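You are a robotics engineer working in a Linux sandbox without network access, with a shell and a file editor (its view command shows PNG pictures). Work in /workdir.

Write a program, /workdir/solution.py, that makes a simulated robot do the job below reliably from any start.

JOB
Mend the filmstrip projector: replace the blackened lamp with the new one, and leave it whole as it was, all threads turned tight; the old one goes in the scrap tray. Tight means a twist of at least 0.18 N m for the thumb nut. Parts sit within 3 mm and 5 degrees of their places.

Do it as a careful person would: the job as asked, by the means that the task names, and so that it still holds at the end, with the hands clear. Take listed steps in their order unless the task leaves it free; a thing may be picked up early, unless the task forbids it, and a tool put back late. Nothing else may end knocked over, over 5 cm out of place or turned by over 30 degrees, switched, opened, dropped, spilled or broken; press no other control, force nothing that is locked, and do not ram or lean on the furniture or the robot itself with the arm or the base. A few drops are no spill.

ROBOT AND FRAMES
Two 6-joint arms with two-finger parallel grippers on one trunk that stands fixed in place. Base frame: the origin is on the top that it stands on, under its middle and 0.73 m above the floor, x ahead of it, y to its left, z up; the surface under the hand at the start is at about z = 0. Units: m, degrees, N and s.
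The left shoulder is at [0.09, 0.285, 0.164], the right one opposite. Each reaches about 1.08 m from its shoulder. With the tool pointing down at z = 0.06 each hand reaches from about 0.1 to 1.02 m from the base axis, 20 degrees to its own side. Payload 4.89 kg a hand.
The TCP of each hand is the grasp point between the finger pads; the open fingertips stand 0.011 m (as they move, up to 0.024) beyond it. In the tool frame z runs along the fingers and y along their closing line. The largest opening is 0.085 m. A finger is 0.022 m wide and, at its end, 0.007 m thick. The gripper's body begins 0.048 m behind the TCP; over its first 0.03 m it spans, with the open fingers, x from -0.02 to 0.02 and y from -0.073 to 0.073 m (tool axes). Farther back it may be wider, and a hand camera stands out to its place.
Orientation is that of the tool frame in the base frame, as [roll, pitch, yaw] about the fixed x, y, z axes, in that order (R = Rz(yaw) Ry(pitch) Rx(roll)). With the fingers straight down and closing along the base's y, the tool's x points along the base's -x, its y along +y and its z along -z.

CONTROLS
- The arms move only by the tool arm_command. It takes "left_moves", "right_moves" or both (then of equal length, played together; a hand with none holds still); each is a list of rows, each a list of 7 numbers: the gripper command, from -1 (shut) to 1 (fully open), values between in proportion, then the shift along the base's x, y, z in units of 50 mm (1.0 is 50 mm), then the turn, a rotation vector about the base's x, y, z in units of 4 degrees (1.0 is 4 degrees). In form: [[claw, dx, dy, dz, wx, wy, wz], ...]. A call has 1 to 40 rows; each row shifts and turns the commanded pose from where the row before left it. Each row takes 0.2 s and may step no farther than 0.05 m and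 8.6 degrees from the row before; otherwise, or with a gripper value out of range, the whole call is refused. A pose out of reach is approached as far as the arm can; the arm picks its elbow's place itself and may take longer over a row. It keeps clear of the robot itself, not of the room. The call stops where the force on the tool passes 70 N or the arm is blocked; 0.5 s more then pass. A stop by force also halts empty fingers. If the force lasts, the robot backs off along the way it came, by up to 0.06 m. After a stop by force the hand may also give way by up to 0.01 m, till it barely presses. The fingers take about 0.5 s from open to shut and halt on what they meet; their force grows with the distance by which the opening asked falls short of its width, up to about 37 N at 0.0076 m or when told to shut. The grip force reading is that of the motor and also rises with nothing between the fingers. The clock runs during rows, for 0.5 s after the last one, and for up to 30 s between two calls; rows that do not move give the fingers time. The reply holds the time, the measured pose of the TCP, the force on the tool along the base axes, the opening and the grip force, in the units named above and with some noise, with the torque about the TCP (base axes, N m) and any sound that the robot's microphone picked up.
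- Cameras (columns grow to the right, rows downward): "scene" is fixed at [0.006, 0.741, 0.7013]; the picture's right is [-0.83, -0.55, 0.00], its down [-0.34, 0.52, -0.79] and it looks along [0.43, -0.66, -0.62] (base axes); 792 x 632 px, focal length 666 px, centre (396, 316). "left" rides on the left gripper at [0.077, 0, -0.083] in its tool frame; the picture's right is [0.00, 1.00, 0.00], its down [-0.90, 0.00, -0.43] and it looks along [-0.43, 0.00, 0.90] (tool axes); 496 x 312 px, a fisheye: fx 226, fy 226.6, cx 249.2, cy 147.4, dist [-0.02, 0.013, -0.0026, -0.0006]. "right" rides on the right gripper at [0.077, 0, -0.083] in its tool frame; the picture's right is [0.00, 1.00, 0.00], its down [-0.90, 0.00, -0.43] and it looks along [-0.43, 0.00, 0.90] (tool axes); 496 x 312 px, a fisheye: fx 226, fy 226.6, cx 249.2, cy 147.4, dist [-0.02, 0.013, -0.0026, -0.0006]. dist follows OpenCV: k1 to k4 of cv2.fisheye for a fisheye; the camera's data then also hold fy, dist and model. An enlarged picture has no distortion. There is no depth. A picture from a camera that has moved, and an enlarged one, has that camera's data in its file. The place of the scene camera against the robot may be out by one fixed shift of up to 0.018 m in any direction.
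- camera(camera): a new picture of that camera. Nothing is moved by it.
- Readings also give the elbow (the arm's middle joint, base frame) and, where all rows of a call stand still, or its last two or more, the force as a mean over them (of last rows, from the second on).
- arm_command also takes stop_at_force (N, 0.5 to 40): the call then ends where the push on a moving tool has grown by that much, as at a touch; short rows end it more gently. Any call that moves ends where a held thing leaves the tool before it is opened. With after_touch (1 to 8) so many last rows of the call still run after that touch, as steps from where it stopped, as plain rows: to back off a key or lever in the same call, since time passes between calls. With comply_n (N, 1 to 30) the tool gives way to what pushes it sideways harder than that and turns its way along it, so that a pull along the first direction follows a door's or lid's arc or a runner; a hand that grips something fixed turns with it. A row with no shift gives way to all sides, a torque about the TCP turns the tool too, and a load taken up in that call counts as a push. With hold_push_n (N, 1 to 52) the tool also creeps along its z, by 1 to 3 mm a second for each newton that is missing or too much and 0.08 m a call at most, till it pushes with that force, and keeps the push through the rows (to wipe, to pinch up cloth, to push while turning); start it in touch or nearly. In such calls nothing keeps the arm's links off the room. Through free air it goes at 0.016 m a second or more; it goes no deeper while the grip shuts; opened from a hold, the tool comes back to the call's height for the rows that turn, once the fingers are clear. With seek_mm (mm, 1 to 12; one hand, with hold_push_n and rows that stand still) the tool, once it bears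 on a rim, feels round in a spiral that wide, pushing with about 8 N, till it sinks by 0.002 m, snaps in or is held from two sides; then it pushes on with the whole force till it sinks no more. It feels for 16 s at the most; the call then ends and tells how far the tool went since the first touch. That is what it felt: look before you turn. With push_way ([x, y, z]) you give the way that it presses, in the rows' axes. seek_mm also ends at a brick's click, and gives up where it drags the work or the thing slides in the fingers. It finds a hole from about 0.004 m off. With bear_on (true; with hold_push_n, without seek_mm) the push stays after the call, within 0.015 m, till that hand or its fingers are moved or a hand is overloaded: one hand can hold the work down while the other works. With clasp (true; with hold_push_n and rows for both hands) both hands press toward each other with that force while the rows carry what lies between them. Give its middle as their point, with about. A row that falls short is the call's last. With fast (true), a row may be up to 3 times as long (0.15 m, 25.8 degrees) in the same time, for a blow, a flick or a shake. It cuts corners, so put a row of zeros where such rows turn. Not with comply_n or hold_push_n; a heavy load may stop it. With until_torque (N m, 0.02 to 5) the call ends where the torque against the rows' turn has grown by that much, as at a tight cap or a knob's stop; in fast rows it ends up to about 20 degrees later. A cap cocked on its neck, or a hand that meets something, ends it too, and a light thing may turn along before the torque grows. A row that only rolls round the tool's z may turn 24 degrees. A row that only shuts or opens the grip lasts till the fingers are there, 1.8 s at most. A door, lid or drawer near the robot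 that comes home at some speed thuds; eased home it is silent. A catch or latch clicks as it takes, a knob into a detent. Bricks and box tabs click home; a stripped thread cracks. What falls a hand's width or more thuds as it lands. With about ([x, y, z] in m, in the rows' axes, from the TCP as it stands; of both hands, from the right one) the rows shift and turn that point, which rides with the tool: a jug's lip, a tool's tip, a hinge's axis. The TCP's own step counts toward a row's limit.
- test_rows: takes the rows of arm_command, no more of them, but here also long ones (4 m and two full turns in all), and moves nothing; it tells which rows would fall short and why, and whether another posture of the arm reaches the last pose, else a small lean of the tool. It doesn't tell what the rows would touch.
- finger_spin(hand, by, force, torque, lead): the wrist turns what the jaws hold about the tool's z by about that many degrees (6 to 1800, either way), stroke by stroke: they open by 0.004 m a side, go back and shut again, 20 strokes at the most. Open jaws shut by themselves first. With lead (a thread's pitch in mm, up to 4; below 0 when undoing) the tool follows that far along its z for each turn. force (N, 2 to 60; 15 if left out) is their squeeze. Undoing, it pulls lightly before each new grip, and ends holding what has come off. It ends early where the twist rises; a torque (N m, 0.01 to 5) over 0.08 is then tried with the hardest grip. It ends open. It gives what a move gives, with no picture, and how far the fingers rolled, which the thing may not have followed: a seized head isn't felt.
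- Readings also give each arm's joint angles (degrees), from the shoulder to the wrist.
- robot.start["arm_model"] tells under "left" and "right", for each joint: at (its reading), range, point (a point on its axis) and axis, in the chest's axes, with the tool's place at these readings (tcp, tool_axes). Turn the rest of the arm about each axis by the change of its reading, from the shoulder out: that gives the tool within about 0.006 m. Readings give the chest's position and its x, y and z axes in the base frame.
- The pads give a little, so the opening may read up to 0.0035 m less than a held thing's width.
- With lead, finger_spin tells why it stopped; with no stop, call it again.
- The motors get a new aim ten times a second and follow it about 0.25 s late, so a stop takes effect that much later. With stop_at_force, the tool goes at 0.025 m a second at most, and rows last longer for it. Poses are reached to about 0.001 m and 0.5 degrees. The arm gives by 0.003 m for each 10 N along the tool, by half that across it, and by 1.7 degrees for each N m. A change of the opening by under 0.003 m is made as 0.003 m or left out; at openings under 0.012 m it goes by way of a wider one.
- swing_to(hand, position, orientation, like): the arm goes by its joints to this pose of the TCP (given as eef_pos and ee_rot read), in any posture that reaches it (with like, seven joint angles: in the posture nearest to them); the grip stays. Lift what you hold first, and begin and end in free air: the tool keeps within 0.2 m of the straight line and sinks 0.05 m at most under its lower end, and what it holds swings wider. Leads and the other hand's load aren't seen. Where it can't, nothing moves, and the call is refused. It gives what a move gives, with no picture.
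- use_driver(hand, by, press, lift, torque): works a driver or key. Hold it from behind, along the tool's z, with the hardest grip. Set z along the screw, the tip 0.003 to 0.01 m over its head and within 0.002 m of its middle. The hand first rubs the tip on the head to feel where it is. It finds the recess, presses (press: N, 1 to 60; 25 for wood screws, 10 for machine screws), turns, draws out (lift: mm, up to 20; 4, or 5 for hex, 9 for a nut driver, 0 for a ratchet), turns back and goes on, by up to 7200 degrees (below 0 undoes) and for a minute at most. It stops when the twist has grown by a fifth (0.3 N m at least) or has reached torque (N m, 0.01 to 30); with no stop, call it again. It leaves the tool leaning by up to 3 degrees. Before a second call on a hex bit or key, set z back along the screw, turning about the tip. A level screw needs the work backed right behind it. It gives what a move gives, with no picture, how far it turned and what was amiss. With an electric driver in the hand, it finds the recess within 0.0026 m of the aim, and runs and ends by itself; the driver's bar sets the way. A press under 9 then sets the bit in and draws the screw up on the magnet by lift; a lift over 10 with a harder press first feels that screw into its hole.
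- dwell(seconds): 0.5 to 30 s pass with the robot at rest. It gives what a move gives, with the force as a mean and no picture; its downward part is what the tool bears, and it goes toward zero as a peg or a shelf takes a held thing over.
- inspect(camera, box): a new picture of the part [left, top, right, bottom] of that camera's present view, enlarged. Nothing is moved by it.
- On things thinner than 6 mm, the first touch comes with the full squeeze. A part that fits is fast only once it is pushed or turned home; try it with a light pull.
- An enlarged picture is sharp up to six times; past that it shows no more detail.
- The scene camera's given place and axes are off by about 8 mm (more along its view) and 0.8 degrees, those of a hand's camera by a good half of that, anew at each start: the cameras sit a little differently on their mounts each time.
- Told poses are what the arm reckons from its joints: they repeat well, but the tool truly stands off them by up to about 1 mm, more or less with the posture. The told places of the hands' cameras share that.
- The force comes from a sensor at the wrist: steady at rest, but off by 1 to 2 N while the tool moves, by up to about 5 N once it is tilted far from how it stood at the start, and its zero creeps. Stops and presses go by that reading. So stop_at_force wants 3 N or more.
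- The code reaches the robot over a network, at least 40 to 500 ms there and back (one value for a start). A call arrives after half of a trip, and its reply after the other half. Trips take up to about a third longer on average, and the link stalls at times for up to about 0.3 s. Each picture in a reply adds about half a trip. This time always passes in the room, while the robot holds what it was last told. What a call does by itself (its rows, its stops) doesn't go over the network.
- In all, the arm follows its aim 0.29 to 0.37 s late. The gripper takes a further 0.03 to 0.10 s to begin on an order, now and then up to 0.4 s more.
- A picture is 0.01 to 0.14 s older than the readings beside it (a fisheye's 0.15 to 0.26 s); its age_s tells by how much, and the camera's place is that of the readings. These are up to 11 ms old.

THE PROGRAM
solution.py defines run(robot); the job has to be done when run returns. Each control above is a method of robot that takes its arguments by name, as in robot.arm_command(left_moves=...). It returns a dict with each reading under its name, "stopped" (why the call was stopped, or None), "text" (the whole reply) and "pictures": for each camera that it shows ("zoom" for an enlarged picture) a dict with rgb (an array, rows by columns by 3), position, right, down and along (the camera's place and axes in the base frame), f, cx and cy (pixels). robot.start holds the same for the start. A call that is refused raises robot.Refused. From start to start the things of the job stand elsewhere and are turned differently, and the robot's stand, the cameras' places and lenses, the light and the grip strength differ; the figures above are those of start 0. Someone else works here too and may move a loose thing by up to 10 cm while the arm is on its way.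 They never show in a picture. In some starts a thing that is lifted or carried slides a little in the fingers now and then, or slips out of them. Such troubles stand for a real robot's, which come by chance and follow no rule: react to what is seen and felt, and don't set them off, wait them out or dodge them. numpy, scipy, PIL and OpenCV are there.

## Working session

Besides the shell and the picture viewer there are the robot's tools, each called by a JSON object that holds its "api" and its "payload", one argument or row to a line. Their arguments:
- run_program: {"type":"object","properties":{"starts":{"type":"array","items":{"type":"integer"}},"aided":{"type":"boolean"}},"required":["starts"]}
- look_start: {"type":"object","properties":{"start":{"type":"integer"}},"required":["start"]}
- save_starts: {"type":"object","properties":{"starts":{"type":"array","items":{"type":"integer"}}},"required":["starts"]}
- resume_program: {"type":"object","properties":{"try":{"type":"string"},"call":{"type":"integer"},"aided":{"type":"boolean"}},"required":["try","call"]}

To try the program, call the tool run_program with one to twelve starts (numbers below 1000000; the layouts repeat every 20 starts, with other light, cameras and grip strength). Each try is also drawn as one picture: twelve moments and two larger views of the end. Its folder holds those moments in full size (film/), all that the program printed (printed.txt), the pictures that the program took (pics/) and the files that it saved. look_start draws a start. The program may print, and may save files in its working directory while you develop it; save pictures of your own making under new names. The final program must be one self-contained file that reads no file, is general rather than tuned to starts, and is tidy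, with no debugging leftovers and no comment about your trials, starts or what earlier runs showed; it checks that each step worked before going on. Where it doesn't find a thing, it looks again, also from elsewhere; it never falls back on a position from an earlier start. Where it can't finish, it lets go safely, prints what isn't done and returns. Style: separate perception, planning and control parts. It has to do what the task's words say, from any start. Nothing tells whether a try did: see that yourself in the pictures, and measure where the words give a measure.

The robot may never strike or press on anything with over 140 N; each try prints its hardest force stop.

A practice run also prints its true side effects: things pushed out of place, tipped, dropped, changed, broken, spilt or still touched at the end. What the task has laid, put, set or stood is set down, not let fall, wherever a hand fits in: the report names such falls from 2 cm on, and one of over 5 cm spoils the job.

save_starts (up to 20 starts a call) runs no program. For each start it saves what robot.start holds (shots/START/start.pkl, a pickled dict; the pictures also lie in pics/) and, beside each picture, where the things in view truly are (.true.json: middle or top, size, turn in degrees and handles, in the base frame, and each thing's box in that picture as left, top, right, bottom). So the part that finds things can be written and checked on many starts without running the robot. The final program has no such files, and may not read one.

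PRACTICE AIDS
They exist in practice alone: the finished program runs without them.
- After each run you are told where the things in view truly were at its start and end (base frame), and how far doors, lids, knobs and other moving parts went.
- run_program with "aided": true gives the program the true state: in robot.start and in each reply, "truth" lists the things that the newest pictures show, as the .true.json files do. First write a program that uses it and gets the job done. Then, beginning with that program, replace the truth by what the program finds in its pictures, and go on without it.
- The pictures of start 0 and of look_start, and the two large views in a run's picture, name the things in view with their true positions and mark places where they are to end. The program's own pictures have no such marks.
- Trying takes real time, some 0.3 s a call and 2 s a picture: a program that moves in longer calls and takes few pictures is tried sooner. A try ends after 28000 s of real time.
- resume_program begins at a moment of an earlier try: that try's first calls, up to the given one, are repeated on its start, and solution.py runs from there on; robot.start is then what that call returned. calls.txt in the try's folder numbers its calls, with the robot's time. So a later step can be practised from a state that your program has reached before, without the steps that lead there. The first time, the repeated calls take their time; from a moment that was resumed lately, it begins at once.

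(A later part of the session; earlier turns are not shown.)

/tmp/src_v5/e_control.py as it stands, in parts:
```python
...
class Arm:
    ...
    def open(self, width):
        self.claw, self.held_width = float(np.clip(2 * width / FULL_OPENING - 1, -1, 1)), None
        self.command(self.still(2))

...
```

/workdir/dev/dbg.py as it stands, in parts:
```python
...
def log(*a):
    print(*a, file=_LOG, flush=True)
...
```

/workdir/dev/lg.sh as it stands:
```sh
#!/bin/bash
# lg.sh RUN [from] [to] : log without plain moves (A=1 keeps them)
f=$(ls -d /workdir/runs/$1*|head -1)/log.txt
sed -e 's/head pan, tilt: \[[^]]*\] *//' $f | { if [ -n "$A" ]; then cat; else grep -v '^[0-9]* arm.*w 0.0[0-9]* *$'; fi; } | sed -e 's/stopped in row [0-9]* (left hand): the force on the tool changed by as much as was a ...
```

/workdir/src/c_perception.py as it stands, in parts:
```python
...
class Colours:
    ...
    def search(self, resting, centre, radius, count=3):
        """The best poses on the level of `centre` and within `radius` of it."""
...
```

{"api": "run_program", "payload": {
  "starts": [32,33,34,35,36,37,38,39,20,23,25,28],
  "aided": true
}}

```text
start 32: the program ran to its end; ended at 1857 s after 793 calls; force stops 0; side effects: none; picture: runs/031_start32/film.png
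truly, at the start (base frame, m): filmstrip projector middle [0.33, 0.065, 0.075], turned -90.0 degrees; lamp hood middle [0.33, 0.12, 0.082], turned -90.0 degrees; new lamp middle [0.279, -0.2, 0.023], turned 50.0 degrees; thumb nut middle [0.288, 0.12, 0.141], turned -90.0 degrees; thumb nut middle [0.372, 0.12, 0.141], turned -90.0 degrees; scrap tray top [0.446, -0.197, 0.004], turned -107.0 degrees; projector leaflet middle [0.575, 0.098, 0.133], turned -89.0 degrees; scrap tray middle [0.446, -0.197, 0.011], turned -107.0 degrees; checked cloth middle [0.329, 0.577, 0.022], its own corners [[0.297, 0.488, 0.001], [0.413, 0.552, 0.001], [0.427, 0.58, 0.001], [0.192, 0.629, 0.001]], 28% lying open; lamp holder middle [0.268, -0.165, 0.011], turned -115.0 degrees
truly, at the end (base frame, m): filmstrip projector middle [0.329, 0.065, 0.075], turned -89.0 degrees; lamp hood middle [0.328, 0.12, 0.082], turned -89.0 degrees; thumb nut middle [0.286, 0.12, 0.141], turned -87.0 degrees; thumb nut middle [0.37, 0.121, 0.141], turned -30.0 degrees; blackened lamp middle [0.446, -0.198, 0.035], turned -76.0 degrees; scrap tray top [0.446, -0.197, 0.004], turned -107.0 degrees; projector leaflet middle [0.575, 0.098, 0.133], turned -89.0 degrees; lamp holder middle [0.268, -0.165, 0.011], turned -115.0 degrees; scrap tray middle [0.446, -0.197, 0.011], turned -107.0 degrees
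Trying to take the second nut off: the part slipped out of the fingers.
Trying to take the chimney off: the part slipped out of the fingers.
Trying to fit the clamp bar: the part slipped out of the fingers.
Trying to fit the hood: the hood met something over its seat.
Trying to screw the second nut tight: the second nut could not be seen in place.
Trying to screw the second nut tight: the second nut could not be seen in place.
Trying to screw the second nut tight: the part slipped out of the fingers.
The lamp is replaced and the projector is whole again.

start 33: the program ran to its end; ended at 1082 s after 607 calls; force stops 0; side effects: none; picture: runs/031_start33/film.png
truly, at the start (base frame, m): filmstrip projector middle [0.33, 0.065, 0.075], turned -90.0 degrees; lamp hood middle [0.33, 0.12, 0.082], turned -90.0 degrees; new lamp middle [0.286, -0.163, 0.017], turned 76.0 degrees; thumb nut middle [0.288, 0.12, 0.141], turned -90.0 degrees; thumb nut middle [0.372, 0.12, 0.141], turned -90.0 degrees; scrap tray top [0.45, -0.205, 0.004], turned -118.0 degrees; projector leaflet middle [0.6, 0.105, 0.133], turned -90.0 degrees; scrap tray middle [0.45, -0.205, 0.011], turned -118.0 degrees
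truly, at the end (base frame, m): filmstrip projector middle [0.329, 0.065, 0.075], turned -90.0 degrees; lamp chimney middle [0.345, 0.297, 0.038], turned -90.0 degrees; brass clamp bar middle [0.322, 0.221, 0.009], turned -71.0 degrees; lamp hood middle [0.384, 0.409, 0.052], turned -90.0 degrees; new lamp middle [0.294, 0.085, 0.061], turned 128.0 degrees; thumb nut middle [0.216, 0.057, 0.007], turned -59.0 degrees; thumb nut middle [0.208, 0.137, 0.007], turned -93.0 degrees; blackened lamp middle [0.45, -0.205, 0.035], turned -93.0 degrees; scrap tray top [0.45, -0.205, 0.004], turned -118.0 degrees; projector leaflet middle [0.6, 0.105, 0.133], turned -90.0 degrees; scrap tray middle [0.45, -0.205, 0.011], turned -118.0 degrees; lamp holder middle [0.256, -0.214, 0.011], turned -106.0 degrees
Trying to take the hood off: the part slipped out of the fingers.
Trying to take the hood off: the part slipped out of the fingers.
Trying to take the clamp bar off: the part slipped out of the fingers.
Trying to fit the new lamp: the part slipped out of the fingers.
Trying to fit the new lamp: the new lamp could not be seen in place.
Trying to fit the new lamp: the new lamp was not found.
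Trying to fit the new lamp: the new lamp was not found.
Trying to fit the new lamp: the new lamp was not found.
Trying to fit the new lamp: the new lamp could not be seen in place.
Trying to fit the new lamp: no grip on the new lamp is free and within reach.
Trying to fit the new lamp: no grip on the new lamp is free and within reach.
Not done: fit the new lamp; fit the chimney; fit the clamp bar; fit the hood; screw the second nut tight; screw the first nut tight; check the work

start 34: the program ran to its end; ended at 1542 s after 633 calls; force stops 0; side effects: none; picture: runs/031_start34/film.png
truly, at the start (base frame, m): filmstrip projector middle [0.33, 0.065, 0.075], turned -90.0 degrees; lamp hood middle [0.33, 0.12, 0.082], turned -90.0 degrees; new lamp middle [0.285, -0.278, 0.013], turned 104.0 degrees; thumb nut middle [0.288, 0.12, 0.141], turned -90.0 degrees; thumb nut middle [0.372, 0.12, 0.141], turned -90.0 degrees; scrap tray top [0.452, -0.198, 0.004], turned -84.0 degrees; projector leaflet middle [0.563, 0.175, 0.133], turned -84.0 degrees; scrap tray middle [0.452, -0.198, 0.011], turned -84.0 degrees; lamp holder middle [0.296, -0.173, 0.011], turned -79.0 degrees; yellow shirt middle [0.317, -0.379, 0.024], its own corners (two of the hem, then the upper outer ends) [[0.221, -0.366, 0.005], [0.403, -0.291, 0.003], [0.36, -0.354, 0.008], [0.323, -0.434, 0.003]], the middle of its top edge [0.293, -0.313, 0.001], 20% lying open
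truly, at the end (base frame, m): filmstrip projector middle [0.329, 0.065, 0.075], turned -89.0 degrees; lamp hood middle [0.328, 0.121, 0.082], turned -89.0 degrees; thumb nut middle [0.286, 0.12, 0.141], turned -67.0 degrees; thumb nut middle [0.37, 0.121, 0.141], turned -119.0 degrees; blackened lamp middle [0.453, -0.198, 0.035], turned -83.0 degrees; scrap tray top [0.452, -0.198, 0.004], turned -84.0 degrees; projector leaflet middle [0.563, 0.175, 0.133], turned -84.0 degrees; lamp holder middle [0.296, -0.173, 0.011], turned -79.0 degrees; scrap tray middle [0.452, -0.198, 0.011], turned -84.0 degrees
Trying to take the first nut off: the part slipped out of the fingers.
Trying to put the old lamp in the scrap tray: the part slipped out of the fingers.
Trying to fit the chimney: the part slipped out of the fingers.
The lamp is replaced and the projector is whole again.

start 35: the program ran to its end; ended at 1385 s after 932 calls; force stops 0; side effects: none; picture: runs/031_start35/film.png
truly, at the start (base frame, m): filmstrip projector middle [0.33, 0.065, 0.075], turned -90.0 degrees; lamp hood middle [0.33, 0.12, 0.082], turned -90.0 degrees; new lamp middle [0.318, -0.164, 0.012], turned 78.0 degrees; thumb nut middle [0.288, 0.12, 0.141], turned -90.0 degrees; thumb nut middle [0.372, 0.12, 0.141], turned -90.0 degrees; scrap tray top [0.418, -0.205, 0.004], turned -85.0 degrees; scrap tray middle [0.418, -0.205, 0.011], turned -85.0 degrees; projector leaflet middle [0.559, 0.133, 0.133], turned -103.0 degrees; checked cloth middle [0.329, 0.577, 0.022], its own corners [[0.297, 0.488, 0.001], [0.413, 0.552, 0.001], [0.427, 0.58, 0.001], [0.192, 0.629, 0.001]], 28% lying open; lamp holder middle [0.285, -0.213, 0.011], turned -98.0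 degrees
truly, at the end (base frame, m): filmstrip projector middle [0.33, 0.065, 0.075], turned -90.0 degrees; lamp chimney middle [0.329, 0.12, 0.074], turned -126.0 degrees; brass clamp bar middle [0.329, 0.12, 0.12], turned -90.0 degrees; lamp hood middle [0.305, 0.301, 0.029], turned -69.0 degrees; new lamp middle [0.329, 0.12, 0.073], turned -43.0 degrees; thumb nut middle [0.216, 0.064, 0.007], turned -59.0 degrees; thumb nut middle [0.208, 0.136, 0.007], turned -102.0 degrees; blackened lamp middle [0.419, -0.205, 0.035], turned -90.0 degrees; scrap tray top [0.418, -0.205, 0.004], turned -85.0 degrees; projector leaflet middle [0.559, 0.133, 0.133], turned -103.0 degrees; scrap tray middle [0.418, -0.205, 0.011], turned -85.0 degrees; lamp holder middle [0.285, -0.213, 0.011], turned -98.0 degrees
Trying to take the clamp bar off: the part slipped out of the fingers.
Trying to take the chimney off: the part slipped out of the fingers.
Trying to fit the hood: the part slipped out of the fingers.
Trying to fit the hood: the hood was not found.
Trying to fit the hood: the hood was not found.
Trying to fit the hood: the hood was not found.
Trying to fit the hood: the hood was not found.
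Trying to fit the hood: the hood was not found.
Trying to fit the hood: the hood was not found.
Trying to fit the hood: the hood was not found.
Not done: fit the hood; screw the second nut tight; screw the first nut tight; check the work

start 36: the program ran to its end; ended at 1012 s after 588 calls; force stops 0; side effects: pj blown is still touched; picture: runs/031_start36/film.png
truly, at the start (base frame, m): filmstrip projector middle [0.33, 0.065, 0.075], turned -90.0 degrees; lamp hood middle [0.33, 0.12, 0.082], turned -90.0 degrees; new lamp middle [0.307, -0.231, 0.023], turned -149.0 degrees; thumb nut middle [0.288, 0.12, 0.141], turned -90.0 degrees; thumb nut middle [0.372, 0.12, 0.141], turned -90.0 degrees; scrap tray top [0.425, -0.191, 0.004], turned -118.0 degrees; projector leaflet middle [0.578, 0.172, 0.133], turned -83.0 degrees; scrap tray middle [0.425, -0.191, 0.011], turned -118.0 degrees; lamp holder middle [0.281, -0.217, 0.011], turned -57.0 degrees
truly, at the end (base frame, m): filmstrip projector middle [0.33, 0.065, 0.075], turned -90.0 degrees; lamp chimney middle [0.409, 0.376, 0.038], turned -86.0 degrees; brass clamp bar middle [0.368, 0.32, 0.009], turned -135.0 degrees; lamp hood middle [0.34, 0.211, 0.052], turned -92.0 degrees; new lamp middle [0.233, -0.08, 0.031], turned 123.0 degrees; thumb nut middle [0.217, 0.056, 0.007], turned -60.0 degrees; thumb nut middle [0.209, 0.135, 0.007], turned -96.0 degrees; blackened lamp middle [0.143, -0.217, 0.024], turned 38.0 degrees; scrap tray top [0.425, -0.191, 0.004], turned -118.0 degrees; lamp holder middle [0.281, -0.217, 0.011], turned -57.0 degrees; yellow shirt middle [0.317, -0.379, 0.024], its own corners (two of the hem, then the upper outer ends) [[0.221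, -0.366, 0.005], [0.403, -0.291, 0.003], [0.36, -0.354, 0.008], [0.323, -0.434, 0.003]], the middle of its top edge [0.293, -0.313, 0.001], 20% lying open; scrap tray middle [0.425, -0.191, 0.011], turned -118.0 degrees
Trying to take the hood off: the part slipped out of the fingers.
Trying to put the old lamp in the scrap tray: the part slipped out of the fingers.
Trying to put the old lamp in the scrap tray: the old lamp could not be seen in place.
Trying to put the old lamp in the scrap tray: the old lamp could not be seen in place.
Trying to put the old lamp in the scrap tray: the old lamp could not be seen in place.
Trying to put the old lamp in the scrap tray: the arm fell short of its goal.
Trying to put the old lamp in the scrap tray: the arm fell short of its goal.
Trying to put the old lamp in the scrap tray: the arm fell short of its goal.
Trying to put the old lamp in the scrap tray: the arm fell short of its goal.
While stopping: the arm fell short of its goal.
While stopping: there is no free place for the old lamp.
While stopping: the arm fell short of its goal.
While stopping: no way leads there.
Not done: put the old lamp in the scrap tray; fit the new lamp; fit the chimney; fit the clamp bar; fit the hood; screw the second nut tight; screw the first nut tight; check the work

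start 37: the program ran to its end; ended at 472 s after 413 calls; force stops 0; side effects: pj lamp on the floor; picture: runs/031_start37/film.png
truly, at the start (base frame, m): filmstrip projector middle [0.33, 0.065, 0.075], turned -90.0 degrees; lamp hood middle [0.33, 0.12, 0.082], turned -90.0 degrees; new lamp middle [0.27, -0.204, 0.023], turned -55.0 degrees; thumb nut middle [0.288, 0.12, 0.141], turned -90.0 degrees; thumb nut middle [0.372, 0.12, 0.141], turned -90.0 degrees; scrap tray top [0.421, -0.207, 0.004], turned -84.0 degrees; projector leaflet middle [0.59, 0.058, 0.133], turned -91.0 degrees; scrap tray middle [0.421, -0.207, 0.011], turned -84.0 degrees; checked cloth middle [0.33, 0.577, 0.022], its own corners [[0.297, 0.488, 0.001], [0.413, 0.552, 0.001], [0.428, 0.579, 0.001], [0.192, 0.629, 0.001]], 28% lying open; lamp holder middle [0.295, -0.18, 0.011], turned -119.0 degrees
truly, at the end (base frame, m): filmstrip projector middle [0.33, 0.065, 0.075], turned -90.0 degrees; lamp hood middle [0.33, 0.12, 0.082], turned -90.0 degrees; thumb nut middle [0.288, 0.12, 0.141], turned -90.0 degrees; thumb nut middle [0.372, 0.12, 0.141], turned -90.0 degrees; scrap tray top [0.421, -0.207, 0.004], turned -84.0 degrees; projector leaflet middle [0.59, 0.058, 0.133], turned -91.0 degrees; lamp holder middle [0.295, -0.18, 0.011], turned -119.0 degrees; scrap tray middle [0.421, -0.207, 0.011], turned -84.0 degrees
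Trying to stand the new lamp up: the part slipped out of the fingers.
Trying to stand the new lamp up: the new lamp could not be seen in place.
Trying to stand the new lamp up: the new lamp was not found.
Trying to stand the new lamp up: the new lamp could not be seen in place.
Trying to stand the new lamp up: the new lamp was not found.
Trying to stand the new lamp up: the new lamp could not be seen in place.
Trying to stand the new lamp up: the new lamp was not found.
Trying to stand the new lamp up: the new lamp was not found.
Not done: stand the new lamp up; take the first nut off; take the second nut off; take the hood off; take the clamp bar off; take the chimney off; put the old lamp in the scrap tray; fit the new lamp; fit the chimney; fit the clamp bar; fit the hood; screw the second nut tight; screw the first nut tight; check the work

start 38: the program ran to its end; ended at 1711 s after 688 calls; force stops 0; side effects: none; picture: runs/031_start38/film.png
truly, at the start (base frame, m): filmstrip projector middle [0.33, 0.065, 0.075], turned -90.0 degrees; lamp hood middle [0.33, 0.12, 0.082], turned -90.0 degrees; new lamp middle [0.299, -0.113, 0.013], turned 131.0 degrees; thumb nut middle [0.288, 0.12, 0.141], turned -90.0 degrees; thumb nut middle [0.372, 0.12, 0.141], turned -90.0 degrees; scrap tray top [0.449, -0.197, 0.004], turned -101.0 degrees; projector leaflet middle [0.573, 0.112, 0.133], turned -88.0 degrees; scrap tray middle [0.449, -0.197, 0.011], turned -101.0 degrees; lamp holder middle [0.281, -0.192, 0.011], turned -93.0 degrees
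truly, at the end (base frame, m): filmstrip projector middle [0.329, 0.065, 0.075], turned -90.0 degrees; lamp hood middle [0.328, 0.121, 0.082], turned -90.0 degrees; thumb nut middle [0.287, 0.12, 0.141], turned 85.0 degrees; thumb nut middle [0.371, 0.12, 0.141], turned 103.0 degrees; blackened lamp middle [0.45, -0.197, 0.035], turned -90.0 degrees; scrap tray top [0.449, -0.197, 0.004], turned -101.0 degrees; projector leaflet middle [0.573, 0.112, 0.133], turned -88.0 degrees; lamp holder middle [0.281, -0.192, 0.011], turned -93.0 degrees; scrap tray middle [0.449, -0.197, 0.011], turned -101.0 degrees
Trying to take the clamp bar off: the part slipped out of the fingers.
Trying to take the chimney off: the part slipped out of the fingers.
Trying to fit the new lamp: the part slipped out of the fingers.
Trying to fit the hood: the part slipped out of the fingers.
Trying to screw the second nut tight: the part slipped out of the fingers.
Trying to screw the second nut tight: the second nut could not be seen in place.
Trying to screw the first nut tight: the part slipped out of the fingers.
The lamp is replaced and the projector is whole again.

start 39: the program ran to its end; ended at 1414 s after 695 calls; force stops 0; side effects: pj chimney on the floor; picture: runs/031_start39/film.png
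truly, at the start (base frame, m): filmstrip projector middle [0.33, 0.065, 0.075], turned -90.0 degrees; lamp hood middle [0.33, 0.12, 0.082], turned -90.0 degrees; new lamp middle [0.294, -0.142, 0.023], turned -71.0 degrees; thumb nut middle [0.288, 0.12, 0.141], turned -90.0 degrees; thumb nut middle [0.372, 0.12, 0.141], turned -90.0 degrees; scrap tray top [0.435, -0.16, 0.004], turned -77.0 degrees; scrap tray middle [0.435, -0.16, 0.011], turned -77.0 degrees; projector leaflet middle [0.582, 0.144, 0.133], turned -96.0 degrees; lamp holder middle [0.3, -0.182, 0.011], turned -114.0 degrees
truly, at the end (base frame, m): filmstrip projector middle [0.33, 0.065, 0.075], turned -90.0 degrees; brass clamp bar middle [0.363, 0.3, 0.009], turned -47.0 degrees; lamp hood middle [0.384, 0.407, 0.052], turned -90.0 degrees; new lamp middle [0.329, 0.12, 0.073], turned -77.0 degrees; thumb nut middle [0.047, 0.101, 0.007], turned -173.0 degrees; thumb nut middle [0.208, 0.143, 0.007], turned -93.0 degrees; blackened lamp middle [0.435, -0.161, 0.035], turned -79.0 degrees; scrap tray top [0.435, -0.16, 0.004], turned -77.0 degrees; projector leaflet middle [0.582, 0.144, 0.133], turned -96.0 degrees; scrap tray middle [0.435, -0.16, 0.011], turned -77.0 degrees; lamp holder middle [0.3, -0.182, 0.011], turned -114.0 degrees
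Trying to take the first nut off: the part slipped out of the fingers.
Trying to put the old lamp in the scrap tray: the part slipped out of the fingers.
Trying to fit the chimney: the part slipped out of the fingers.
Trying to fit the chimney: the chimney was not found.
Trying to fit the chimney: the chimney could not be seen in place.
Trying to fit the chimney: the chimney could not be seen in place.
Trying to fit the chimney: the chimney was not found.
Trying to fit the chimney: the chimney could not be seen in place.
Trying to fit the chimney: the chimney could not be seen in place.
Trying to fit the chimney: the chimney was not found.
Not done: fit the chimney; fit the clamp bar; fit the hood; screw the second nut tight; screw the first nut tight; check the work

start 20: the program ran to its end; ended at 872 s after 378 calls; force stops 0; side effects: none; picture: runs/031_start20/film.png
truly, at the start (base frame, m): filmstrip projector middle [0.33, 0.065, 0.075], turned -90.0 degrees; lamp hood middle [0.33, 0.12, 0.082], turned -90.0 degrees; new lamp middle [0.183, -0.203, 0.013], turned 166.0 degrees; thumb nut middle [0.288, 0.12, 0.141], turned -90.0 degrees; thumb nut middle [0.372, 0.12, 0.141], turned -90.0 degrees; scrap tray top [0.42, -0.153, 0.004], turned -117.0 degrees; scrap tray middle [0.42, -0.153, 0.011], turned -117.0 degrees; projector leaflet middle [0.556, 0.167, 0.133], turned -94.0 degrees; checked cloth middle [0.33, 0.577, 0.022], its own corners [[0.297, 0.488, 0.001], [0.413, 0.552, 0.001], [0.428, 0.579, 0.001], [0.192, 0.629, 0.001]], 28% lying open; lamp holder middle [0.268, -0.16, 0.011], turned -83.0 degrees; yellow shirt middle [0.317, -0.379, 0.024], its own corners (two of the hem, then the upper outer ends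) [[0.221, -0.366, 0.005], [0.403, -0.291, 0.003], [0.36, -0.355, 0.008], [0.323, -0.434, 0.003]], the middle of its top edge [0.293, -0.313, 0.001], 20% lying open
truly, at the end (base frame, m): filmstrip projector middle [0.33, 0.065, 0.075], turned -90.0 degrees; lamp chimney middle [0.304, 0.208, 0.038], turned -90.0 degrees; brass clamp bar middle [0.359, 0.297, 0.009], turned -45.0 degrees; lamp hood middle [0.383, 0.408, 0.052], turned -90.0 degrees; new lamp middle [0.209, -0.024, 0.031], turned 136.0 degrees; thumb nut middle [0.215, 0.057, 0.007], turned -60.0 degrees; thumb nut middle [0.231, 0.135, 0.007], turned -78.0 degrees; blackened lamp middle [0.171, -0.092, 0.013], turned 44.0 degrees; scrap tray top [0.42, -0.153, 0.004], turned -117.0 degrees; projector leaflet middle [0.556, 0.167, 0.133], turned -94.0 degrees; scrap tray middle [0.42, -0.153, 0.011], turned -117.0 degrees; lamp holder middle [0.268, -0.16, 0.011], turned -83.0 degrees
Trying to take the second nut off: the part slipped out of the fingers.
Trying to put the old lamp in the scrap tray: the part slipped out of the fingers.
Trying to put the old lamp in the scrap tray: there is no free place for the old lamp.
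Trying to put the old lamp in the scrap tray: there is no free place for the old lamp.
Trying to put the old lamp in the scrap tray: there is no free place for the old lamp.
Trying to put the old lamp in the scrap tray: there is no free place for the old lamp.
Trying to put the old lamp in the scrap tray: there is no free place for the old lamp.
Trying to put the old lamp in the scrap tray: there is no free place for the old lamp.
Trying to put the old lamp in the scrap tray: there is no free place for the old lamp.
Not done: put the old lamp in the scrap tray; fit the new lamp; fit the chimney; fit the clamp bar; fit the hood; screw the second nut tight; screw the first nut tight; check the work

start 23: the program ran to its end; ended at 1363 s after 733 calls; force stops 0; side effects: none; picture: runs/031_start23/film.png
truly, at the start (base frame, m): filmstrip projector middle [0.33, 0.065, 0.075], turned -90.0 degrees; lamp hood middle [0.33, 0.12, 0.082], turned -90.0 degrees; new lamp middle [0.25, -0.127, 0.013], turned -33.0 degrees; thumb nut middle [0.288, 0.12, 0.141], turned -90.0 degrees; thumb nut middle [0.372, 0.12, 0.141], turned -90.0 degrees; scrap tray top [0.435, -0.162, 0.004], turned -91.0 degrees; projector leaflet middle [0.568, 0.138, 0.133], turned -82.0 degrees; scrap tray middle [0.435, -0.162, 0.011], turned -91.0 degrees; lamp holder middle [0.296, -0.216, 0.011], turned -87.0 degrees
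truly, at the end (base frame, m): filmstrip projector middle [0.33, 0.065, 0.075], turned -90.0 degrees; lamp chimney middle [0.329, 0.12, 0.074], turned -90.0 degrees; brass clamp bar middle [0.329, 0.12, 0.12], turned -90.0 degrees; lamp hood middle [0.326, 0.25, 0.029], turned -99.0 degrees; new lamp middle [0.208, -0.015, 0.031], turned -143.0 degrees; thumb nut middle [0.176, 0.121, 0.007], turned 27.0 degrees; thumb nut middle [0.29, 0.188, 0.007], turned -148.0 degrees; blackened lamp middle [0.329, 0.12, 0.073], turned -90.0 degrees; scrap tray top [0.435, -0.162, 0.004], turned -91.0 degrees; projector leaflet middle [0.568, 0.138, 0.133], turned -82.0 degrees; scrap tray middle [0.435, -0.162, 0.011], turned -91.0 degrees; lamp holder middle [0.296, -0.216, 0.011], turned -87.0 degrees
Trying to stand the new lamp up: the new lamp could not be seen in place.
Trying to take the hood off: the part slipped out of the fingers.
Trying to take the hood off: the hood was not found.
Trying to take the hood off: the hood was not found.
Trying to take the hood off: the hood was not found.
Trying to take the hood off: the hood was not found.
Trying to take the hood off: the hood was not found.
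Trying to take the hood off: the hood was not found.
Trying to take the hood off: the hood was not found.
Not done: take the hood off; take the clamp bar off; take the chimney off; put the old lamp in the scrap tray; fit the new lamp; fit the chimney; fit the clamp bar; fit the hood; screw the second nut tight; screw the first nut tight; check the work

start 25: the program ran to its end; ended at 1546 s after 968 calls; force stops 0; side effects: none; picture: runs/031_start25/film.png
truly, at the start (base frame, m): filmstrip projector middle [0.33, 0.065, 0.075], turned -90.0 degrees; lamp hood middle [0.33, 0.12, 0.082], turned -90.0 degrees; new lamp middle [0.252, -0.188, 0.023], turned 113.0 degrees; thumb nut middle [0.288, 0.12, 0.141], turned -90.0 degrees; thumb nut middle [0.372, 0.12, 0.141], turned -90.0 degrees; scrap tray top [0.392, -0.207, 0.004], turned -101.0 degrees; scrap tray middle [0.392, -0.207, 0.011], turned -101.0 degrees; projector leaflet middle [0.559, 0.129, 0.133], turned -97.0 degrees; lamp holder middle [0.27, -0.161, 0.011], turned -93.0 degrees; yellow shirt middle [0.317, -0.379, 0.024], its own corners (two of the hem, then the upper outer ends) [[0.221, -0.366, 0.005], [0.403, -0.291, 0.003], [0.36, -0.354, 0.008], [0.323, -0.434, 0.003]], the middle of its top edge [0.293, -0.313, 0.001], 20% lying open
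truly, at the end (base frame, m): filmstrip projector middle [0.329, 0.065, 0.075], turned -90.0 degrees; lamp chimney middle [0.329, 0.12, 0.074], turned 33.0 degrees; brass clamp bar middle [0.329, 0.12, 0.12], turned -90.0 degrees; lamp hood middle [0.347, 0.319, 0.029], turned -108.0 degrees; new lamp middle [0.329, 0.12, 0.073], turned -36.0 degrees; thumb nut middle [0.239, 0.083, 0.007], turned -30.0 degrees; thumb nut middle [0.207, 0.145, 0.007], turned -94.0 degrees; blackened lamp middle [0.392, -0.207, 0.035], turned -90.0 degrees; scrap tray top [0.392, -0.207, 0.004], turned -101.0 degrees; projector leaflet middle [0.559, 0.129, 0.133], turned -97.0 degrees; lamp holder middle [0.27, -0.161, 0.011], turned -93.0 degrees; scrap tray middle [0.392, -0.207, 0.011], turned -101.0 degrees
Trying to take the first nut off: the part slipped out of the fingers.
Trying to fit the chimney: the part slipped out of the fingers.
Trying to fit the chimney: the chimney could not be seen in place.
Trying to fit the chimney: the arm fell short of its goal.
Trying to fit the hood: the part slipped out of the fingers.
Trying to fit the hood: the hood was not found.
Trying to fit the hood: the hood could not be seen in place.
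Trying to fit the hood: the hood was not found.
Trying to fit the hood: the hood could not be seen in place.
Trying to fit the hood: the hood was not found.
Trying to fit the hood: the hood was not found.
Trying to fit the hood: the hood was not found.
Not done: fit the hood; screw the second nut tight; screw the first nut tight; check the work

start 28: the program ran to its end; ended at 838 s after 334 calls; force stops 0; side effects: none; picture: runs/031_start28/film.png
truly, at the start (base frame, m): filmstrip projector middle [0.33, 0.065, 0.075], turned -90.0 degrees; lamp hood middle [0.33, 0.12, 0.082], turned -90.0 degrees; new lamp middle [0.317, -0.152, 0.022], turned -144.0 degrees; thumb nut middle [0.288, 0.12, 0.141], turned -90.0 degrees; thumb nut middle [0.372, 0.12, 0.141], turned -90.0 degrees; scrap tray top [0.431, -0.226, 0.004], turned -90.0 degrees; projector leaflet middle [0.563, 0.108, 0.133], turned -91.0 degrees; scrap tray middle [0.431, -0.226, 0.011], turned -90.0 degrees; lamp holder middle [0.281, -0.184, 0.011], turned -91.0 degrees
truly, at the end (base frame, m): filmstrip projector middle [0.33, 0.065, 0.075], turned -90.0 degrees; lamp chimney middle [0.297, 0.216, 0.038], turned -90.0 degrees; brass clamp bar middle [0.361, 0.296, 0.009], turned -45.0 degrees; lamp hood middle [0.384, 0.408, 0.052], turned -90.0 degrees; new lamp middle [0.3, 0.182, 0.013], turned 105.0 degrees; thumb nut middle [0.192, 0.096, 0.007], turned -61.0 degrees; thumb nut middle [0.216, 0.152, 0.007], turned -96.0 degrees; blackened lamp middle [0.431, -0.226, 0.035], turned -90.0 degrees; scrap tray top [0.431, -0.226, 0.004], turned -90.0 degrees; projector leaflet middle [0.563, 0.108, 0.133], turned -91.0 degrees; lamp holder middle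 [0.281, -0.184, 0.011], turned -91.0 degrees; scrap tray middle [0.431, -0.226, 0.011], turned -90.0 degrees
Trying to fit the new lamp: the part slipped out of the fingers.
Trying to fit the new lamp: no grip on the new lamp is free and within reach.
Trying to fit the new lamp: no grip on the new lamp is free and within reach.
Trying to fit the new lamp: no grip on the new lamp is free and within reach.
Trying to fit the new lamp: no grip on the new lamp is free and within reach.
Trying to fit the new lamp: no grip on the new lamp is free and within reach.
Trying to fit the new lamp: no grip on the new lamp is free and within reach.
Trying to fit the new lamp: no grip on the new lamp is free and within reach.
Not done: fit the new lamp; fit the chimney; fit the clamp bar; fit the hood; screw the second nut tight; screw the first nut tight; check the work
```

```bash
cd /workdir; cat > dev/drops.py <<'EOF'
import glob,re,sys
for d in sorted(glob.glob(f'/workdir/runs/{sys.argv[1]}*')):
    L=open(d+'/log.txt').read().split('\n'); step=''; out=[]
    for i,l in enumerate(L):
        if l.startswith('=='): step=l.split()[1]
        if 'FAIL Dropped' in l:
            inj=any('INJECT' in k for k in L[i-4:i])
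            p=[re.search(r' l \[([^\]]*)\]',k) for k in L[i-4:i]]; p=[m for m in p if m][-1].group(1)
            out.append('%s%s(%s)'%('' if inj else 'NAT',step,','.join('%d'%(float(x)*1000) for x in p.split(','))))
    print(d.split('_')[-1],*out)
EOF
python dev/drops.py 031; for r in 20 36; do echo; W=140 dev/lg.sh 031_start$r | sed -n '/== 10/,$p' | grep -v ' f[0-9]' | sed -e 's/\[(.*)\] //' | cut -c1-140 | sed -n '6,34p'; done
```

```text
start20 6(227,134,148) 10(363,17,181)
start23 7(344,197,205)
start25 5(233,78,172) 12(316,179,189) 14(328,175,273)
start28 11(314,129,223)
start32 6(346,162,184) 9(329,120,209) 13(329,155,201) NAT15(219,54,86)
start33 7(330,119,246) NAT7(330,119,179) 8(345,208,122) 11(295,88,217)
start34 5(221,61,112) 10(329,120,175) 12(329,154,235)
start35 8(340,178,158) 9(330,181,170) 14(329,210,224)
start36 7(343,206,153) 10(384,-56,118)
start37 4(242,-138,59)
start38 8(337,163,199) NAT9(329,119,240) 11(252,33,175) NAT14(346,265,135) NAT15(207,143,56) 16(288,155,195)
start39 5(258,95,195) 10(334,107,168) 12(329,154,251)

297 arm 768.0 l [0.3302,0.1191,0.1021] [179.9,0.1,179.9] F [0.2,1.6,-0.6] w 0.0248  heard: pop
   load 299 old lamp True sup 0.62 moved [-0.2 -0.3  0.6] [0.  0.4 0. ] ERR [ 0.5 -0.9 -0.5] -90.0 tilt 0 0.1s
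   INJECT drop
!! FAIL Dropped the part slipped out of the fingers ['scrap','put_down','travel','_dfollow','command']
   measure 310 first nut True sup 0.79 (215.5 56.1 0.0) yaw 28.9 tilt 0.3 moved [0.  0.4 0. ] ERR [ 0.4 -0.8  0. ] -60.0 tilt 0 0.1s
   find old lamp True ('(408.2 -31.8 12.5) yaw -61.4 tilt 90.0','ERR [ 1.  -0.  -0.5] 29.0 tilt 9
   measure 317 projector True sup 0.66 (328.2 118.8 0.0) yaw 0.4 tilt 0.2 moved [-1.6 -0.2 -0. ] ERR [-1.6 -1.2  0.1] -90.0 tilt 0 0.3s
   measure 318 tray True sup 0.73 (420.7 -154.6 -0.2) yaw 62.9 tilt 0.0 moved [-0.6 -1.  -0.1] ERR [ 0.8 -1.6 -1.2] -117.0 tilt 0 0.1s
   make_out 319 old lamp True ('(407.8 -32.4 10.8) yaw -61.0 tilt 90.0','ERR [ 0
   measure 322 projector True sup 0.71 (328.1 119.5 0.0) yaw 0.6 tilt 0.2 moved [-0.2  0.7  0. ] ERR [-1.6 -0.5  0.1] -90.0 tilt 0 0.3s
   measure 323 tray True sup 0.75 (420.8 -154.4 0.1) yaw 62.9 tilt 0.0 moved [0.  0.3 0.3] ERR [ 0.8 -1.4 -0.9] -117.0 tilt 0 0.1s
   make_out 324 old lamp True ('(407.5 -32.3 11.6) yaw -61.0 tilt 90.0','ERR [ 0.
   slow grip 1.7s
   measure 330 old lamp True sup 0.67 (407.8 -31.8 11.6) yaw -60.7 tilt 90.0 moved [0.3 0.5 0. ] ERR [ 1.   0.1 -1.4] 29.0 tilt 90 0.4s
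   load 335 old lamp True sup 0.71 moved [-0.  -0.5  0.2] [-0.1  0.5  0.5] ERR [ 0.8  0.1 -0.8] 29.0 tilt 90 0.1s
!! FAIL Failure there is no free place for the old lamp ['scrap','put_down','g','set_down']
   load 340 old lamp True sup 0.70 moved [ 0.4  0.  -0.6] [-0.   0.2 -0. ] ERR [ 0.5 -0.1 -0.5] -2.0 tilt 90 0.1s
!! FAIL Failure there is no free place for the old lamp ['scrap','put_down','g','set_down']
   load 344 old lamp True sup 0.71 moved [ 0.1 -0.  -0.1] [-0.   0.1  0. ] ERR [ 0.5 -0.5 -0.2] -2.0 tilt 90 0.1s
!! FAIL Failure there is no free place for the old lamp ['scrap','put_down','g','set_down']
   load 348 old lamp True sup 0.71 moved [ 0.  0. -0.] [-0.   0.  -0.1] ERR [ 0.3 -1.  -0.6] -3.0 tilt 90 0.1s
!! FAIL Failure there is no free place for the old lamp ['scrap','put_down','g','set_down']
   load 352 old lamp True sup 0.71 moved [-0.  0.  0.] [-0. -0. -0.] ERR [ 0.4 -0.2  0.1] -2.0 tilt 90 0.1s
!! FAIL Failure there is no free place for the old lamp ['scrap','put_down','g','set_down']
   load 356 old lamp True sup 0.70 moved [ 0.1 -0.1 -0.1] [-0.  0.  0.] ERR [ 0.3 -0.4  0.2] -2.0 tilt 90 0.1s
!! FAIL Failure there is no free place for the old lamp ['scrap','put_down','g','set_down']
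   measure 360 first nut True sup 0.79 (215.4 56.0 0.0) yaw 30.0 tilt 0.3 moved [-0.  -0.1  0. ] ERR [ 0.4 -1.   0. ] -60.0 tilt 0 0.1s
   load 361 old lamp True sup 0.71 moved [-0.  0. -0.] [-0.  -0.1 -0. ] ERR [-0.2 -1.1  0.1] -5.0 tilt 89 0.1s
!! FAIL Failure there is no free place for the old lamp ['scrap','put_down','g','set_down']

   load 251 old lamp True sup 0.59 moved [-0.2  0.   0.1] [ 0.  0. -0.] ERR [ 0.3 -0.1  0.2] -90.0 tilt 0 0.1s
   measure 255 second nut True sup 0.66 (207.9 135.4 0.1) yaw -0.8 tilt 0.2 moved [0.2 0.2 0. ] ERR [-1.2  0.4  0.1] -96.0 tilt 0 0.1s
   measure 256 first nut True sup 0.73 (216.0 55.9 0.1) yaw 31.1 tilt 0.2 moved [-0.1  0.4  0. ] ERR [-1.  -0.1  0.1] -60.0 tilt 0 0.1s
   INJECT drop
257 arm 754.3 l [0.3849,-0.0562,0.1184] [179.7,-0.4,-180.0] F [0.2,0.4,0.1] w 0.0325  heard: thud
!! FAIL Dropped the part slipped out of the fingers ['scrap','put_down','travel','_dfollow','command']
   measure 264 first nut True sup 0.81 (215.6 56.1 0.1) yaw 30.9 tilt 0.2 moved [-0.4  0.2  0. ] ERR [-1.4  0.1  0.1] -60.0 tilt 0 0.1s
   find old lamp True ('(458.5 -99.2 12.4) yaw -46.3 tilt 90.0','ERR [336.9  95.4  -0
   measure 272 tray True sup 0.75 (424.7 -192.0 -0.5) yaw 62.5 tilt 0.1 moved [-1.7 -2.2 -0.1] ERR [-0.3 -1.  -1.5] -118.0 tilt 0 0.1s
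   make_out 273 old lamp False  0.1s
   measure 276 tray True sup 0.67 (424.3 -191.4 0.0) yaw 62.5 tilt 0.1 moved [-0.4  0.5  0.5] ERR [-0.6 -0.4 -1. ] -118.0 tilt 0 0.1s
   make_out 277 old lamp False  0.1s
!! FAIL Lost the old lamp could not be seen in place ['scrap','take','reach_for','examine']
   measure 282 first nut True sup 0.79 (215.4 56.3 0.1) yaw 29.2 tilt 0.2 moved [-0.2  0.1  0. ] ERR [-1.6  0.2  0.1] -60.0 tilt 0 0.1s
   find old lamp True ('(571.2 -29.3 12.6) yaw -172.9 tilt 90.0','ERR [397.4 183.8  -0.4] 38.0 tilt 90') 0.4s
   make_out 289 old lamp False  0.4s
   make_out 292 old lamp False  0.3s
!! FAIL Lost the old lamp could not be seen in place ['scrap','take','reach_for','examine']
   measure 297 first nut True sup 0.79 (215.7 56.4 0.1) yaw 27.4 tilt 0.2 moved [0.3 0.2 0. ] ERR [-1.3  0.4  0.1] -60.0 tilt 0 0.1s
   find old lamp False []  0.0s
   find old lamp False [(301,0,0.05),(301,90,0.19),(302,0,0.05),(302,90,0.08),(303,0,0.07),(303,90,0.27),(304,0,0.09),(304,90,0.18),(305,0,0
   find old lamp True ('(470.5 -129.0 -0.0) yaw 0.1 tilt 0.0','ERR [327.5  88.   18. ] 38.0 tilt 90') 0.2s
   measure 313 tray True sup 0.79 (425.0 -191.7 -0.3) yaw 62.4 tilt 0.2 moved [ 0.7 -0.3 -0.3] ERR [ 0.1 -0.7 -1.3] -118.0 tilt 0 0.1s
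   make_out 314 old lamp False  0.1s
   measure 317 tray True sup 0.74 (424.6 -191.4 -0.2) yaw 62.5 tilt 0.2 moved [-0.4  0.3  0.1] ERR [-0.4 -0.4 -1.2] -118.0 tilt 0 0.1s
   make_out 318 old lamp False  0.1s
!! FAIL Lost the old lamp could not be seen in place ['scrap','take','reach_for','examine']
   measure 323 first nut True sup 0.79 (215.5 56.3 0.1) yaw 27.4 tilt 0.2 moved [-0.2 -0.1  0. ] ERR [-1.5  0.3  0.1] -60.0 tilt 0 0.1s
   find old lamp False  1.3s
```

```bash
cd /workdir && A=1 W=330 dev/lg.sh 031_start36 | grep -B7 -A8 -m1 'FAIL Failure the arm fell' | cut -c1-330; echo; grep -B3 -m1 'FAIL Failure the arm fell' runs/031_start25/log.txt | cut -c1-420; echo;  W=150 dev/lg.sh 031_start32 | sed -n '/== 13/,/== 16/p' | grep -v 'test\|projector True' | sed -e 's/\[(.*)\] //' | cut -c1-150 | head -42
```

```text
422 arm 909.2 l [0.1711,-0.1965,0.2325] [-179.2,31.9,37.8] F [0.3,1.0,0.1] w 0.078 
424 arm 912.0 l [0.1697,-0.196,0.0717] [-179.3,31.9,37.7] F [0.4,0.6,0.9] w 0.078 
   measure 425 old lamp True sup 0.63 (159.9 -242.5 11.6) yaw 127.0 tilt 89.4 moved [-1.9 -1.  -0. ] ERR [-1.8 -0.8 -1. ] 38.0 tilt 90 0.4s
426 arm 914.6 l [0.1609,-0.2033,0.055] [-179.3,31.9,37.7] F [0.3,1.2,0.6] w 0.078 
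427 arm 917.3 l [0.146,-0.2146,0.0257] [-179.3,32.1,37.3] F [0.4,0.8,0.5] w 0.078 f6
428 arm 918.9 l [0.1462,-0.2146,0.0258] [-179.4,32.2,37.3] F [0.1,1.1,3.1] w 0.0621 
429 arm 920.4 l [0.1459,-0.2142,0.037] [-179.3,32.1,37.3] F [0.5,1.0,-0.3] w 0.0621  left hand out of reach,approached as far as the arm can: row 3 (row 3: the arm would meet the other arm; short by 0.007 m and 0.0 degrees)
!! FAIL Failure the arm fell short of its goal ['scrap','take','lift','move','_dfollow','follow','command']
430 arm 921.5 l [0.146,-0.2143,0.037] [-179.3,32.1,37.3] F [0.4,1.3,-0.2] w 0.0621  left hand out of reach,approached as far as the arm can: row 1 (row 1: the arm would meet the other arm; short by 0.007 m and 0.0 degrees)
!! FAIL Failure the arm fell short of its goal ['recover','get_clear','move','_dfollow','follow','command']
431 arm 922.7 l [0.146,-0.2143,0.037] [-179.3,32.1,37.3] F [0.2,1.1,-0.4] w 0.0621  left hand out of reach,approached as far as the arm can: row 1 (row 1: the arm would meet the other arm; short by 0.007 m and 0.0 degrees)
!! FAIL Failure the arm fell short of its goal ['recover','get_clear','move','_dfollow','follow','command']
432 arm 923.8 l [0.146,-0.2143,0.037] [-179.3,32.1,37.3] F [0.5,1.0,-0.5] w 0.0621  left hand out of reach,approached as far as the arm can: row 1 (row 1: the arm would meet the other arm; short by 0.007 m and 0.0 degrees)
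!! FAIL Failure the arm fell short of its goal ['recover','get_clear','move','_dfollow','follow','command']
433 arm 925.0 l [0.146,-0.2143,0.037] [-179.3,32.1,37.3] F [0.7,1.2,-0.4] w 0.0621  left hand out of reach,approached as far as the arm can: row 1 (row 1: the arm would meet the other arm; short by 0.007 m and 0.0 degrees)
!! FAIL Failure the arm fell short of its goal ['get_clear','move','_dfollow','follow','command']

419 arm 1008.4 l [0.2426, 0.2289, 0.0458] [179.1, -49.7, 29.4] F [-0.5, 1.7, -1.1] w 0.0423 
420 arm 1009.8 l [0.2427, 0.2288, 0.0425] [179.1, -49.2, 29.9] F [-0.5, 1.7, -0.5] w 0.0423 
421 arm 1011.1 l [0.2427, 0.2292, 0.0402] [179.1, -49.2, 29.9] F [-0.7, 1.3, -1.2] w 0.0423 {'stop_at_force': 4} left hand out of reach, approached as far as the arm can: row 2 (row 2: the arm would meet the robot's body; short by 0.004 m and 0.0 degrees)
!! FAIL Failure the arm fell short of its goal ['install', 'take_upright', 'park', 'put_down', 'feel', 'command']

== 13 fit the clamp bar after call 384 cpu 54
   measure 390 clamp bar True sup 0.72 (288.0 239.8 -0.1) yaw 0.9 tilt 0.3 moved [-0.  -0.1  0. ] ERR [ 1.  -0.1 -1.1] -90.0 tilt 0 0.1s
392 arm 928.8 l [0.2887,0.2399,0.0308] [179.8,-0.1,-179.3] F [-0.7,-0.1,-0.1] w 0.034 f6
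   load 395 clamp bar True sup 0.66 moved [-0.2  0.1  0.3] [-0.  -0.5 -0. ] ERR [ 1.2 -0.8 -0.9] -89.0 tilt 0 0.1s
   INJECT drop
!! FAIL Dropped the part slipped out of the fingers ['install','offer','travel','_dfollow','command']
   finds_seated 407 clamp bar False [(0,0.04),(0,0.04),(0,0.02),(0,0.02),(0,0.02),(1,0.03),(0,0.04),(1,0.06),(0,0.06),(1,0.08),(0,0.11),(0,0.1),(1,0.1
   finds_seated 411 clamp bar False [(1,0.06),(0,0.04),(1,0.05),(0,0.07),(1,0.1),(0,0.13),(0,0.13),(0,0.13),(0,0.12),(0,0.12),(0,0.06),(0,0.05),(1,0.0
   find clamp bar True ('(314.9 198.8 -0.0) yaw -12.2 tilt 0.0','ERR [-0.1  0
   make_out 419 clamp bar True [(0,0.55),(4,0.66),(0,0.55),(4,0.65),(107,0.33),(107,0.34),(110,0.43),(110,0.34),(180,0.66),(180,0.37),(173,0.58),(173,
   make_out 423 clamp bar True ('(315.2 197.9 1.0) yaw -11.5 tilt 4.
   measure 429 clamp bar True sup 0.41 (314.8 196.9 1.0) yaw -12.1 tilt 4.2 moved [-0.4 -0.9 -0. ] ERR [-0.  -0.5 -0. ] -102.0 tilt 0 0.1s
431 arm 991.6 l [0.3153,0.1983,0.0369] [-179.4,-0.2,77.9] F [-0.3,0.1,0.2] w 0.052 f6
   load 434 clamp bar True sup 0.66 moved [-0.6  0.5  0.6] [ 0.   5.6 -0.2] ERR [-0.3 -1.1  0.3] -102.0 tilt 0 0.1s
   load 439 clamp bar True sup 0.65 moved [-0.1 -0.   0.1] [ 0.  -0.   0.1] ERR [-0.3 -1.8  0.3] -102.0 tilt 2 0.1s
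441 arm 1003.3 l [0.2884,0.2425,0.0377] [-179.9,1.8,77.7] F [-0.1,0.0,-0.8] w 0.036 f4 TOUCH
   measure 444 clamp bar True sup 0.43 (287.9 240.9 0.0) yaw -11.9 tilt 0.2 moved [-0.6  0.5  0. ] ERR [-0.1 -1.1 -1. ] -102.0 tilt 0 0.1s
   measure 450 clamp bar True sup 0.75 (288.6 241.5 0.0) yaw -12.1 tilt 0.2 moved [ 0.7  0.6 -0. ] ERR [ 0.5 -0.5 -1. ] -102.0 tilt 0 0.1s
452 arm 1020.4 l [0.289,0.2408,0.0311] [179.9,0.2,168.2] F [-0.3,0.3,0.5] w 0.0343 f6
   load 455 clamp bar True sup 0.61 moved [-0.6 -0.   1.2] [ 0.  -0.8 -0.3] ERR [ 0.9 -0.1 -1.6] -102.0 tilt 1 0.1s
   load 460 clamp bar True sup 0.69 moved [ 0.3  0.1 -1. ] [ 0.   0.6 -0. ] ERR [ 1.  -0.  -0.6] -90.0 tilt 1 0.1s
   load 464 clamp bar True sup 0.69 moved [ 0.1  0.  -0.1] [-0.   0.1  0. ] ERR [ 0.4 -0.  -0.9] -90.0 tilt 1 0.1s
465 arm 1036.3 l [0.3293,0.1205,0.1871] [179.8,-0.4,-179.5] F [-0.5,0.1,-0.7] w 0.0139 f5.0
467 arm 1041.0 l [0.3297,0.1202,0.1424] [-179.8,-0.1,-180.0] F [-0.5,-0.4,0.2] w 0.0139 f5.0 TOUCH
468 arm 1042.2 l [0.3298,0.1202,0.1424] [-179.8,-0.1,-180.0] F [-1.1,-0.3,0.5] w 0.0139 f5.0 TOUCH
   measure 471 clamp bar True sup 0.72 (328.8 120.3 111.7) yaw 0.3 tilt 0.1 moved [-0.2  0.1 -0. ] ERR [-0.2  0.3 -0.3] -90.0 tilt 0 0.1s
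== 14 fit the hood after call 471 cpu 70
   measure 477 hood True sup 0.92 (392.3 416.7 0.2) yaw 0.5 tilt 0.1 moved [-0.   0.3  0.1] ERR [0.4 0.7 0.2] -90.0 tilt 0 0.1s
479 arm 1058.6 l [0.3925,0.4164,0.1051] [179.5,-0.3,-179.1] F [-0.4,0.2,0.1] w 0.08 f6
   load 482 hood True sup 0.84 moved [-0.2 -0.1 -0.2] [ 0.2 -0.5  0.2] ERR [ 0.7 -0.2  0.1] -90.0 tilt 0 0.1s
   load 487 hood True sup 0.58 moved [ 4.1 -1.9  3.1] [ 0.3  1.8 -0.1] ERR [-3.9 -2.4  3.6] -90.0 tilt 0 0.3s
   load 491 hood True sup 0.82 moved [-4.4  1.5  3.6] [ 0.1 -1.9 -0.1] ERR [ 0.2 -0.3  0.7] -89.0 tilt 2 0.1s
492 arm 1080.0 l [0.3314,0.1208,0.2283] [179.8,0.8,-179.2] F [-0.4,0.2,-2.1] w 0.058 f5.0 TOUCH
!! FAIL Failure the hood met something over its seat ['install','offer']
   load 498 hood True sup 0.87 moved [0.  0.2 0.1] [-0.2  0.3 -0.1] ERR [-0.1 -0.3  0.2] -90.0 tilt 20 0.1s
   load 504 hood True sup 0.84 moved [ 0.1  0.1 -0.1] [-0.1 -0.1 -0. ] ERR [ 0.5 -0.2  0.7] -90.0 tilt 0 0.2s
   load 508 hood True sup 0.83 moved [-0.1  0.1  0.1] [-0.1  0.   0. ] ERR [-0.3  0.3  0.5] -90.0 tilt 0 0.1s
509 arm 1109.5 l [0.3296,0.1206,0.1663] [179.7,-0.2,-179.5] F [-0.5,0.0,-2.2] w 0.058 f5.0
511 arm 1113.2 l [0.3292,0.1199,0.142] [179.7,-0.2,-179.5] F [-0.1,0.3,-2.0] w 0.058 f5.0 TOUCH
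512 arm 1114.4 l [0.3291,0.1194,0.142] [179.7,-0.1,-179.5] F [0.3,0.1,-2.0] w 0.058 f5.0 TOUCH
   measure 515 hood True sup 0.89 (328.9 119.9 30.2) yaw 0.6 tilt 0.0 moved [ 0.2 -0.2  0. ] ERR [-0.1 -0.1  0.2] -90.0 tilt 0 0.2s
== 15 screw the second nut tight after call 515 cpu 77
```

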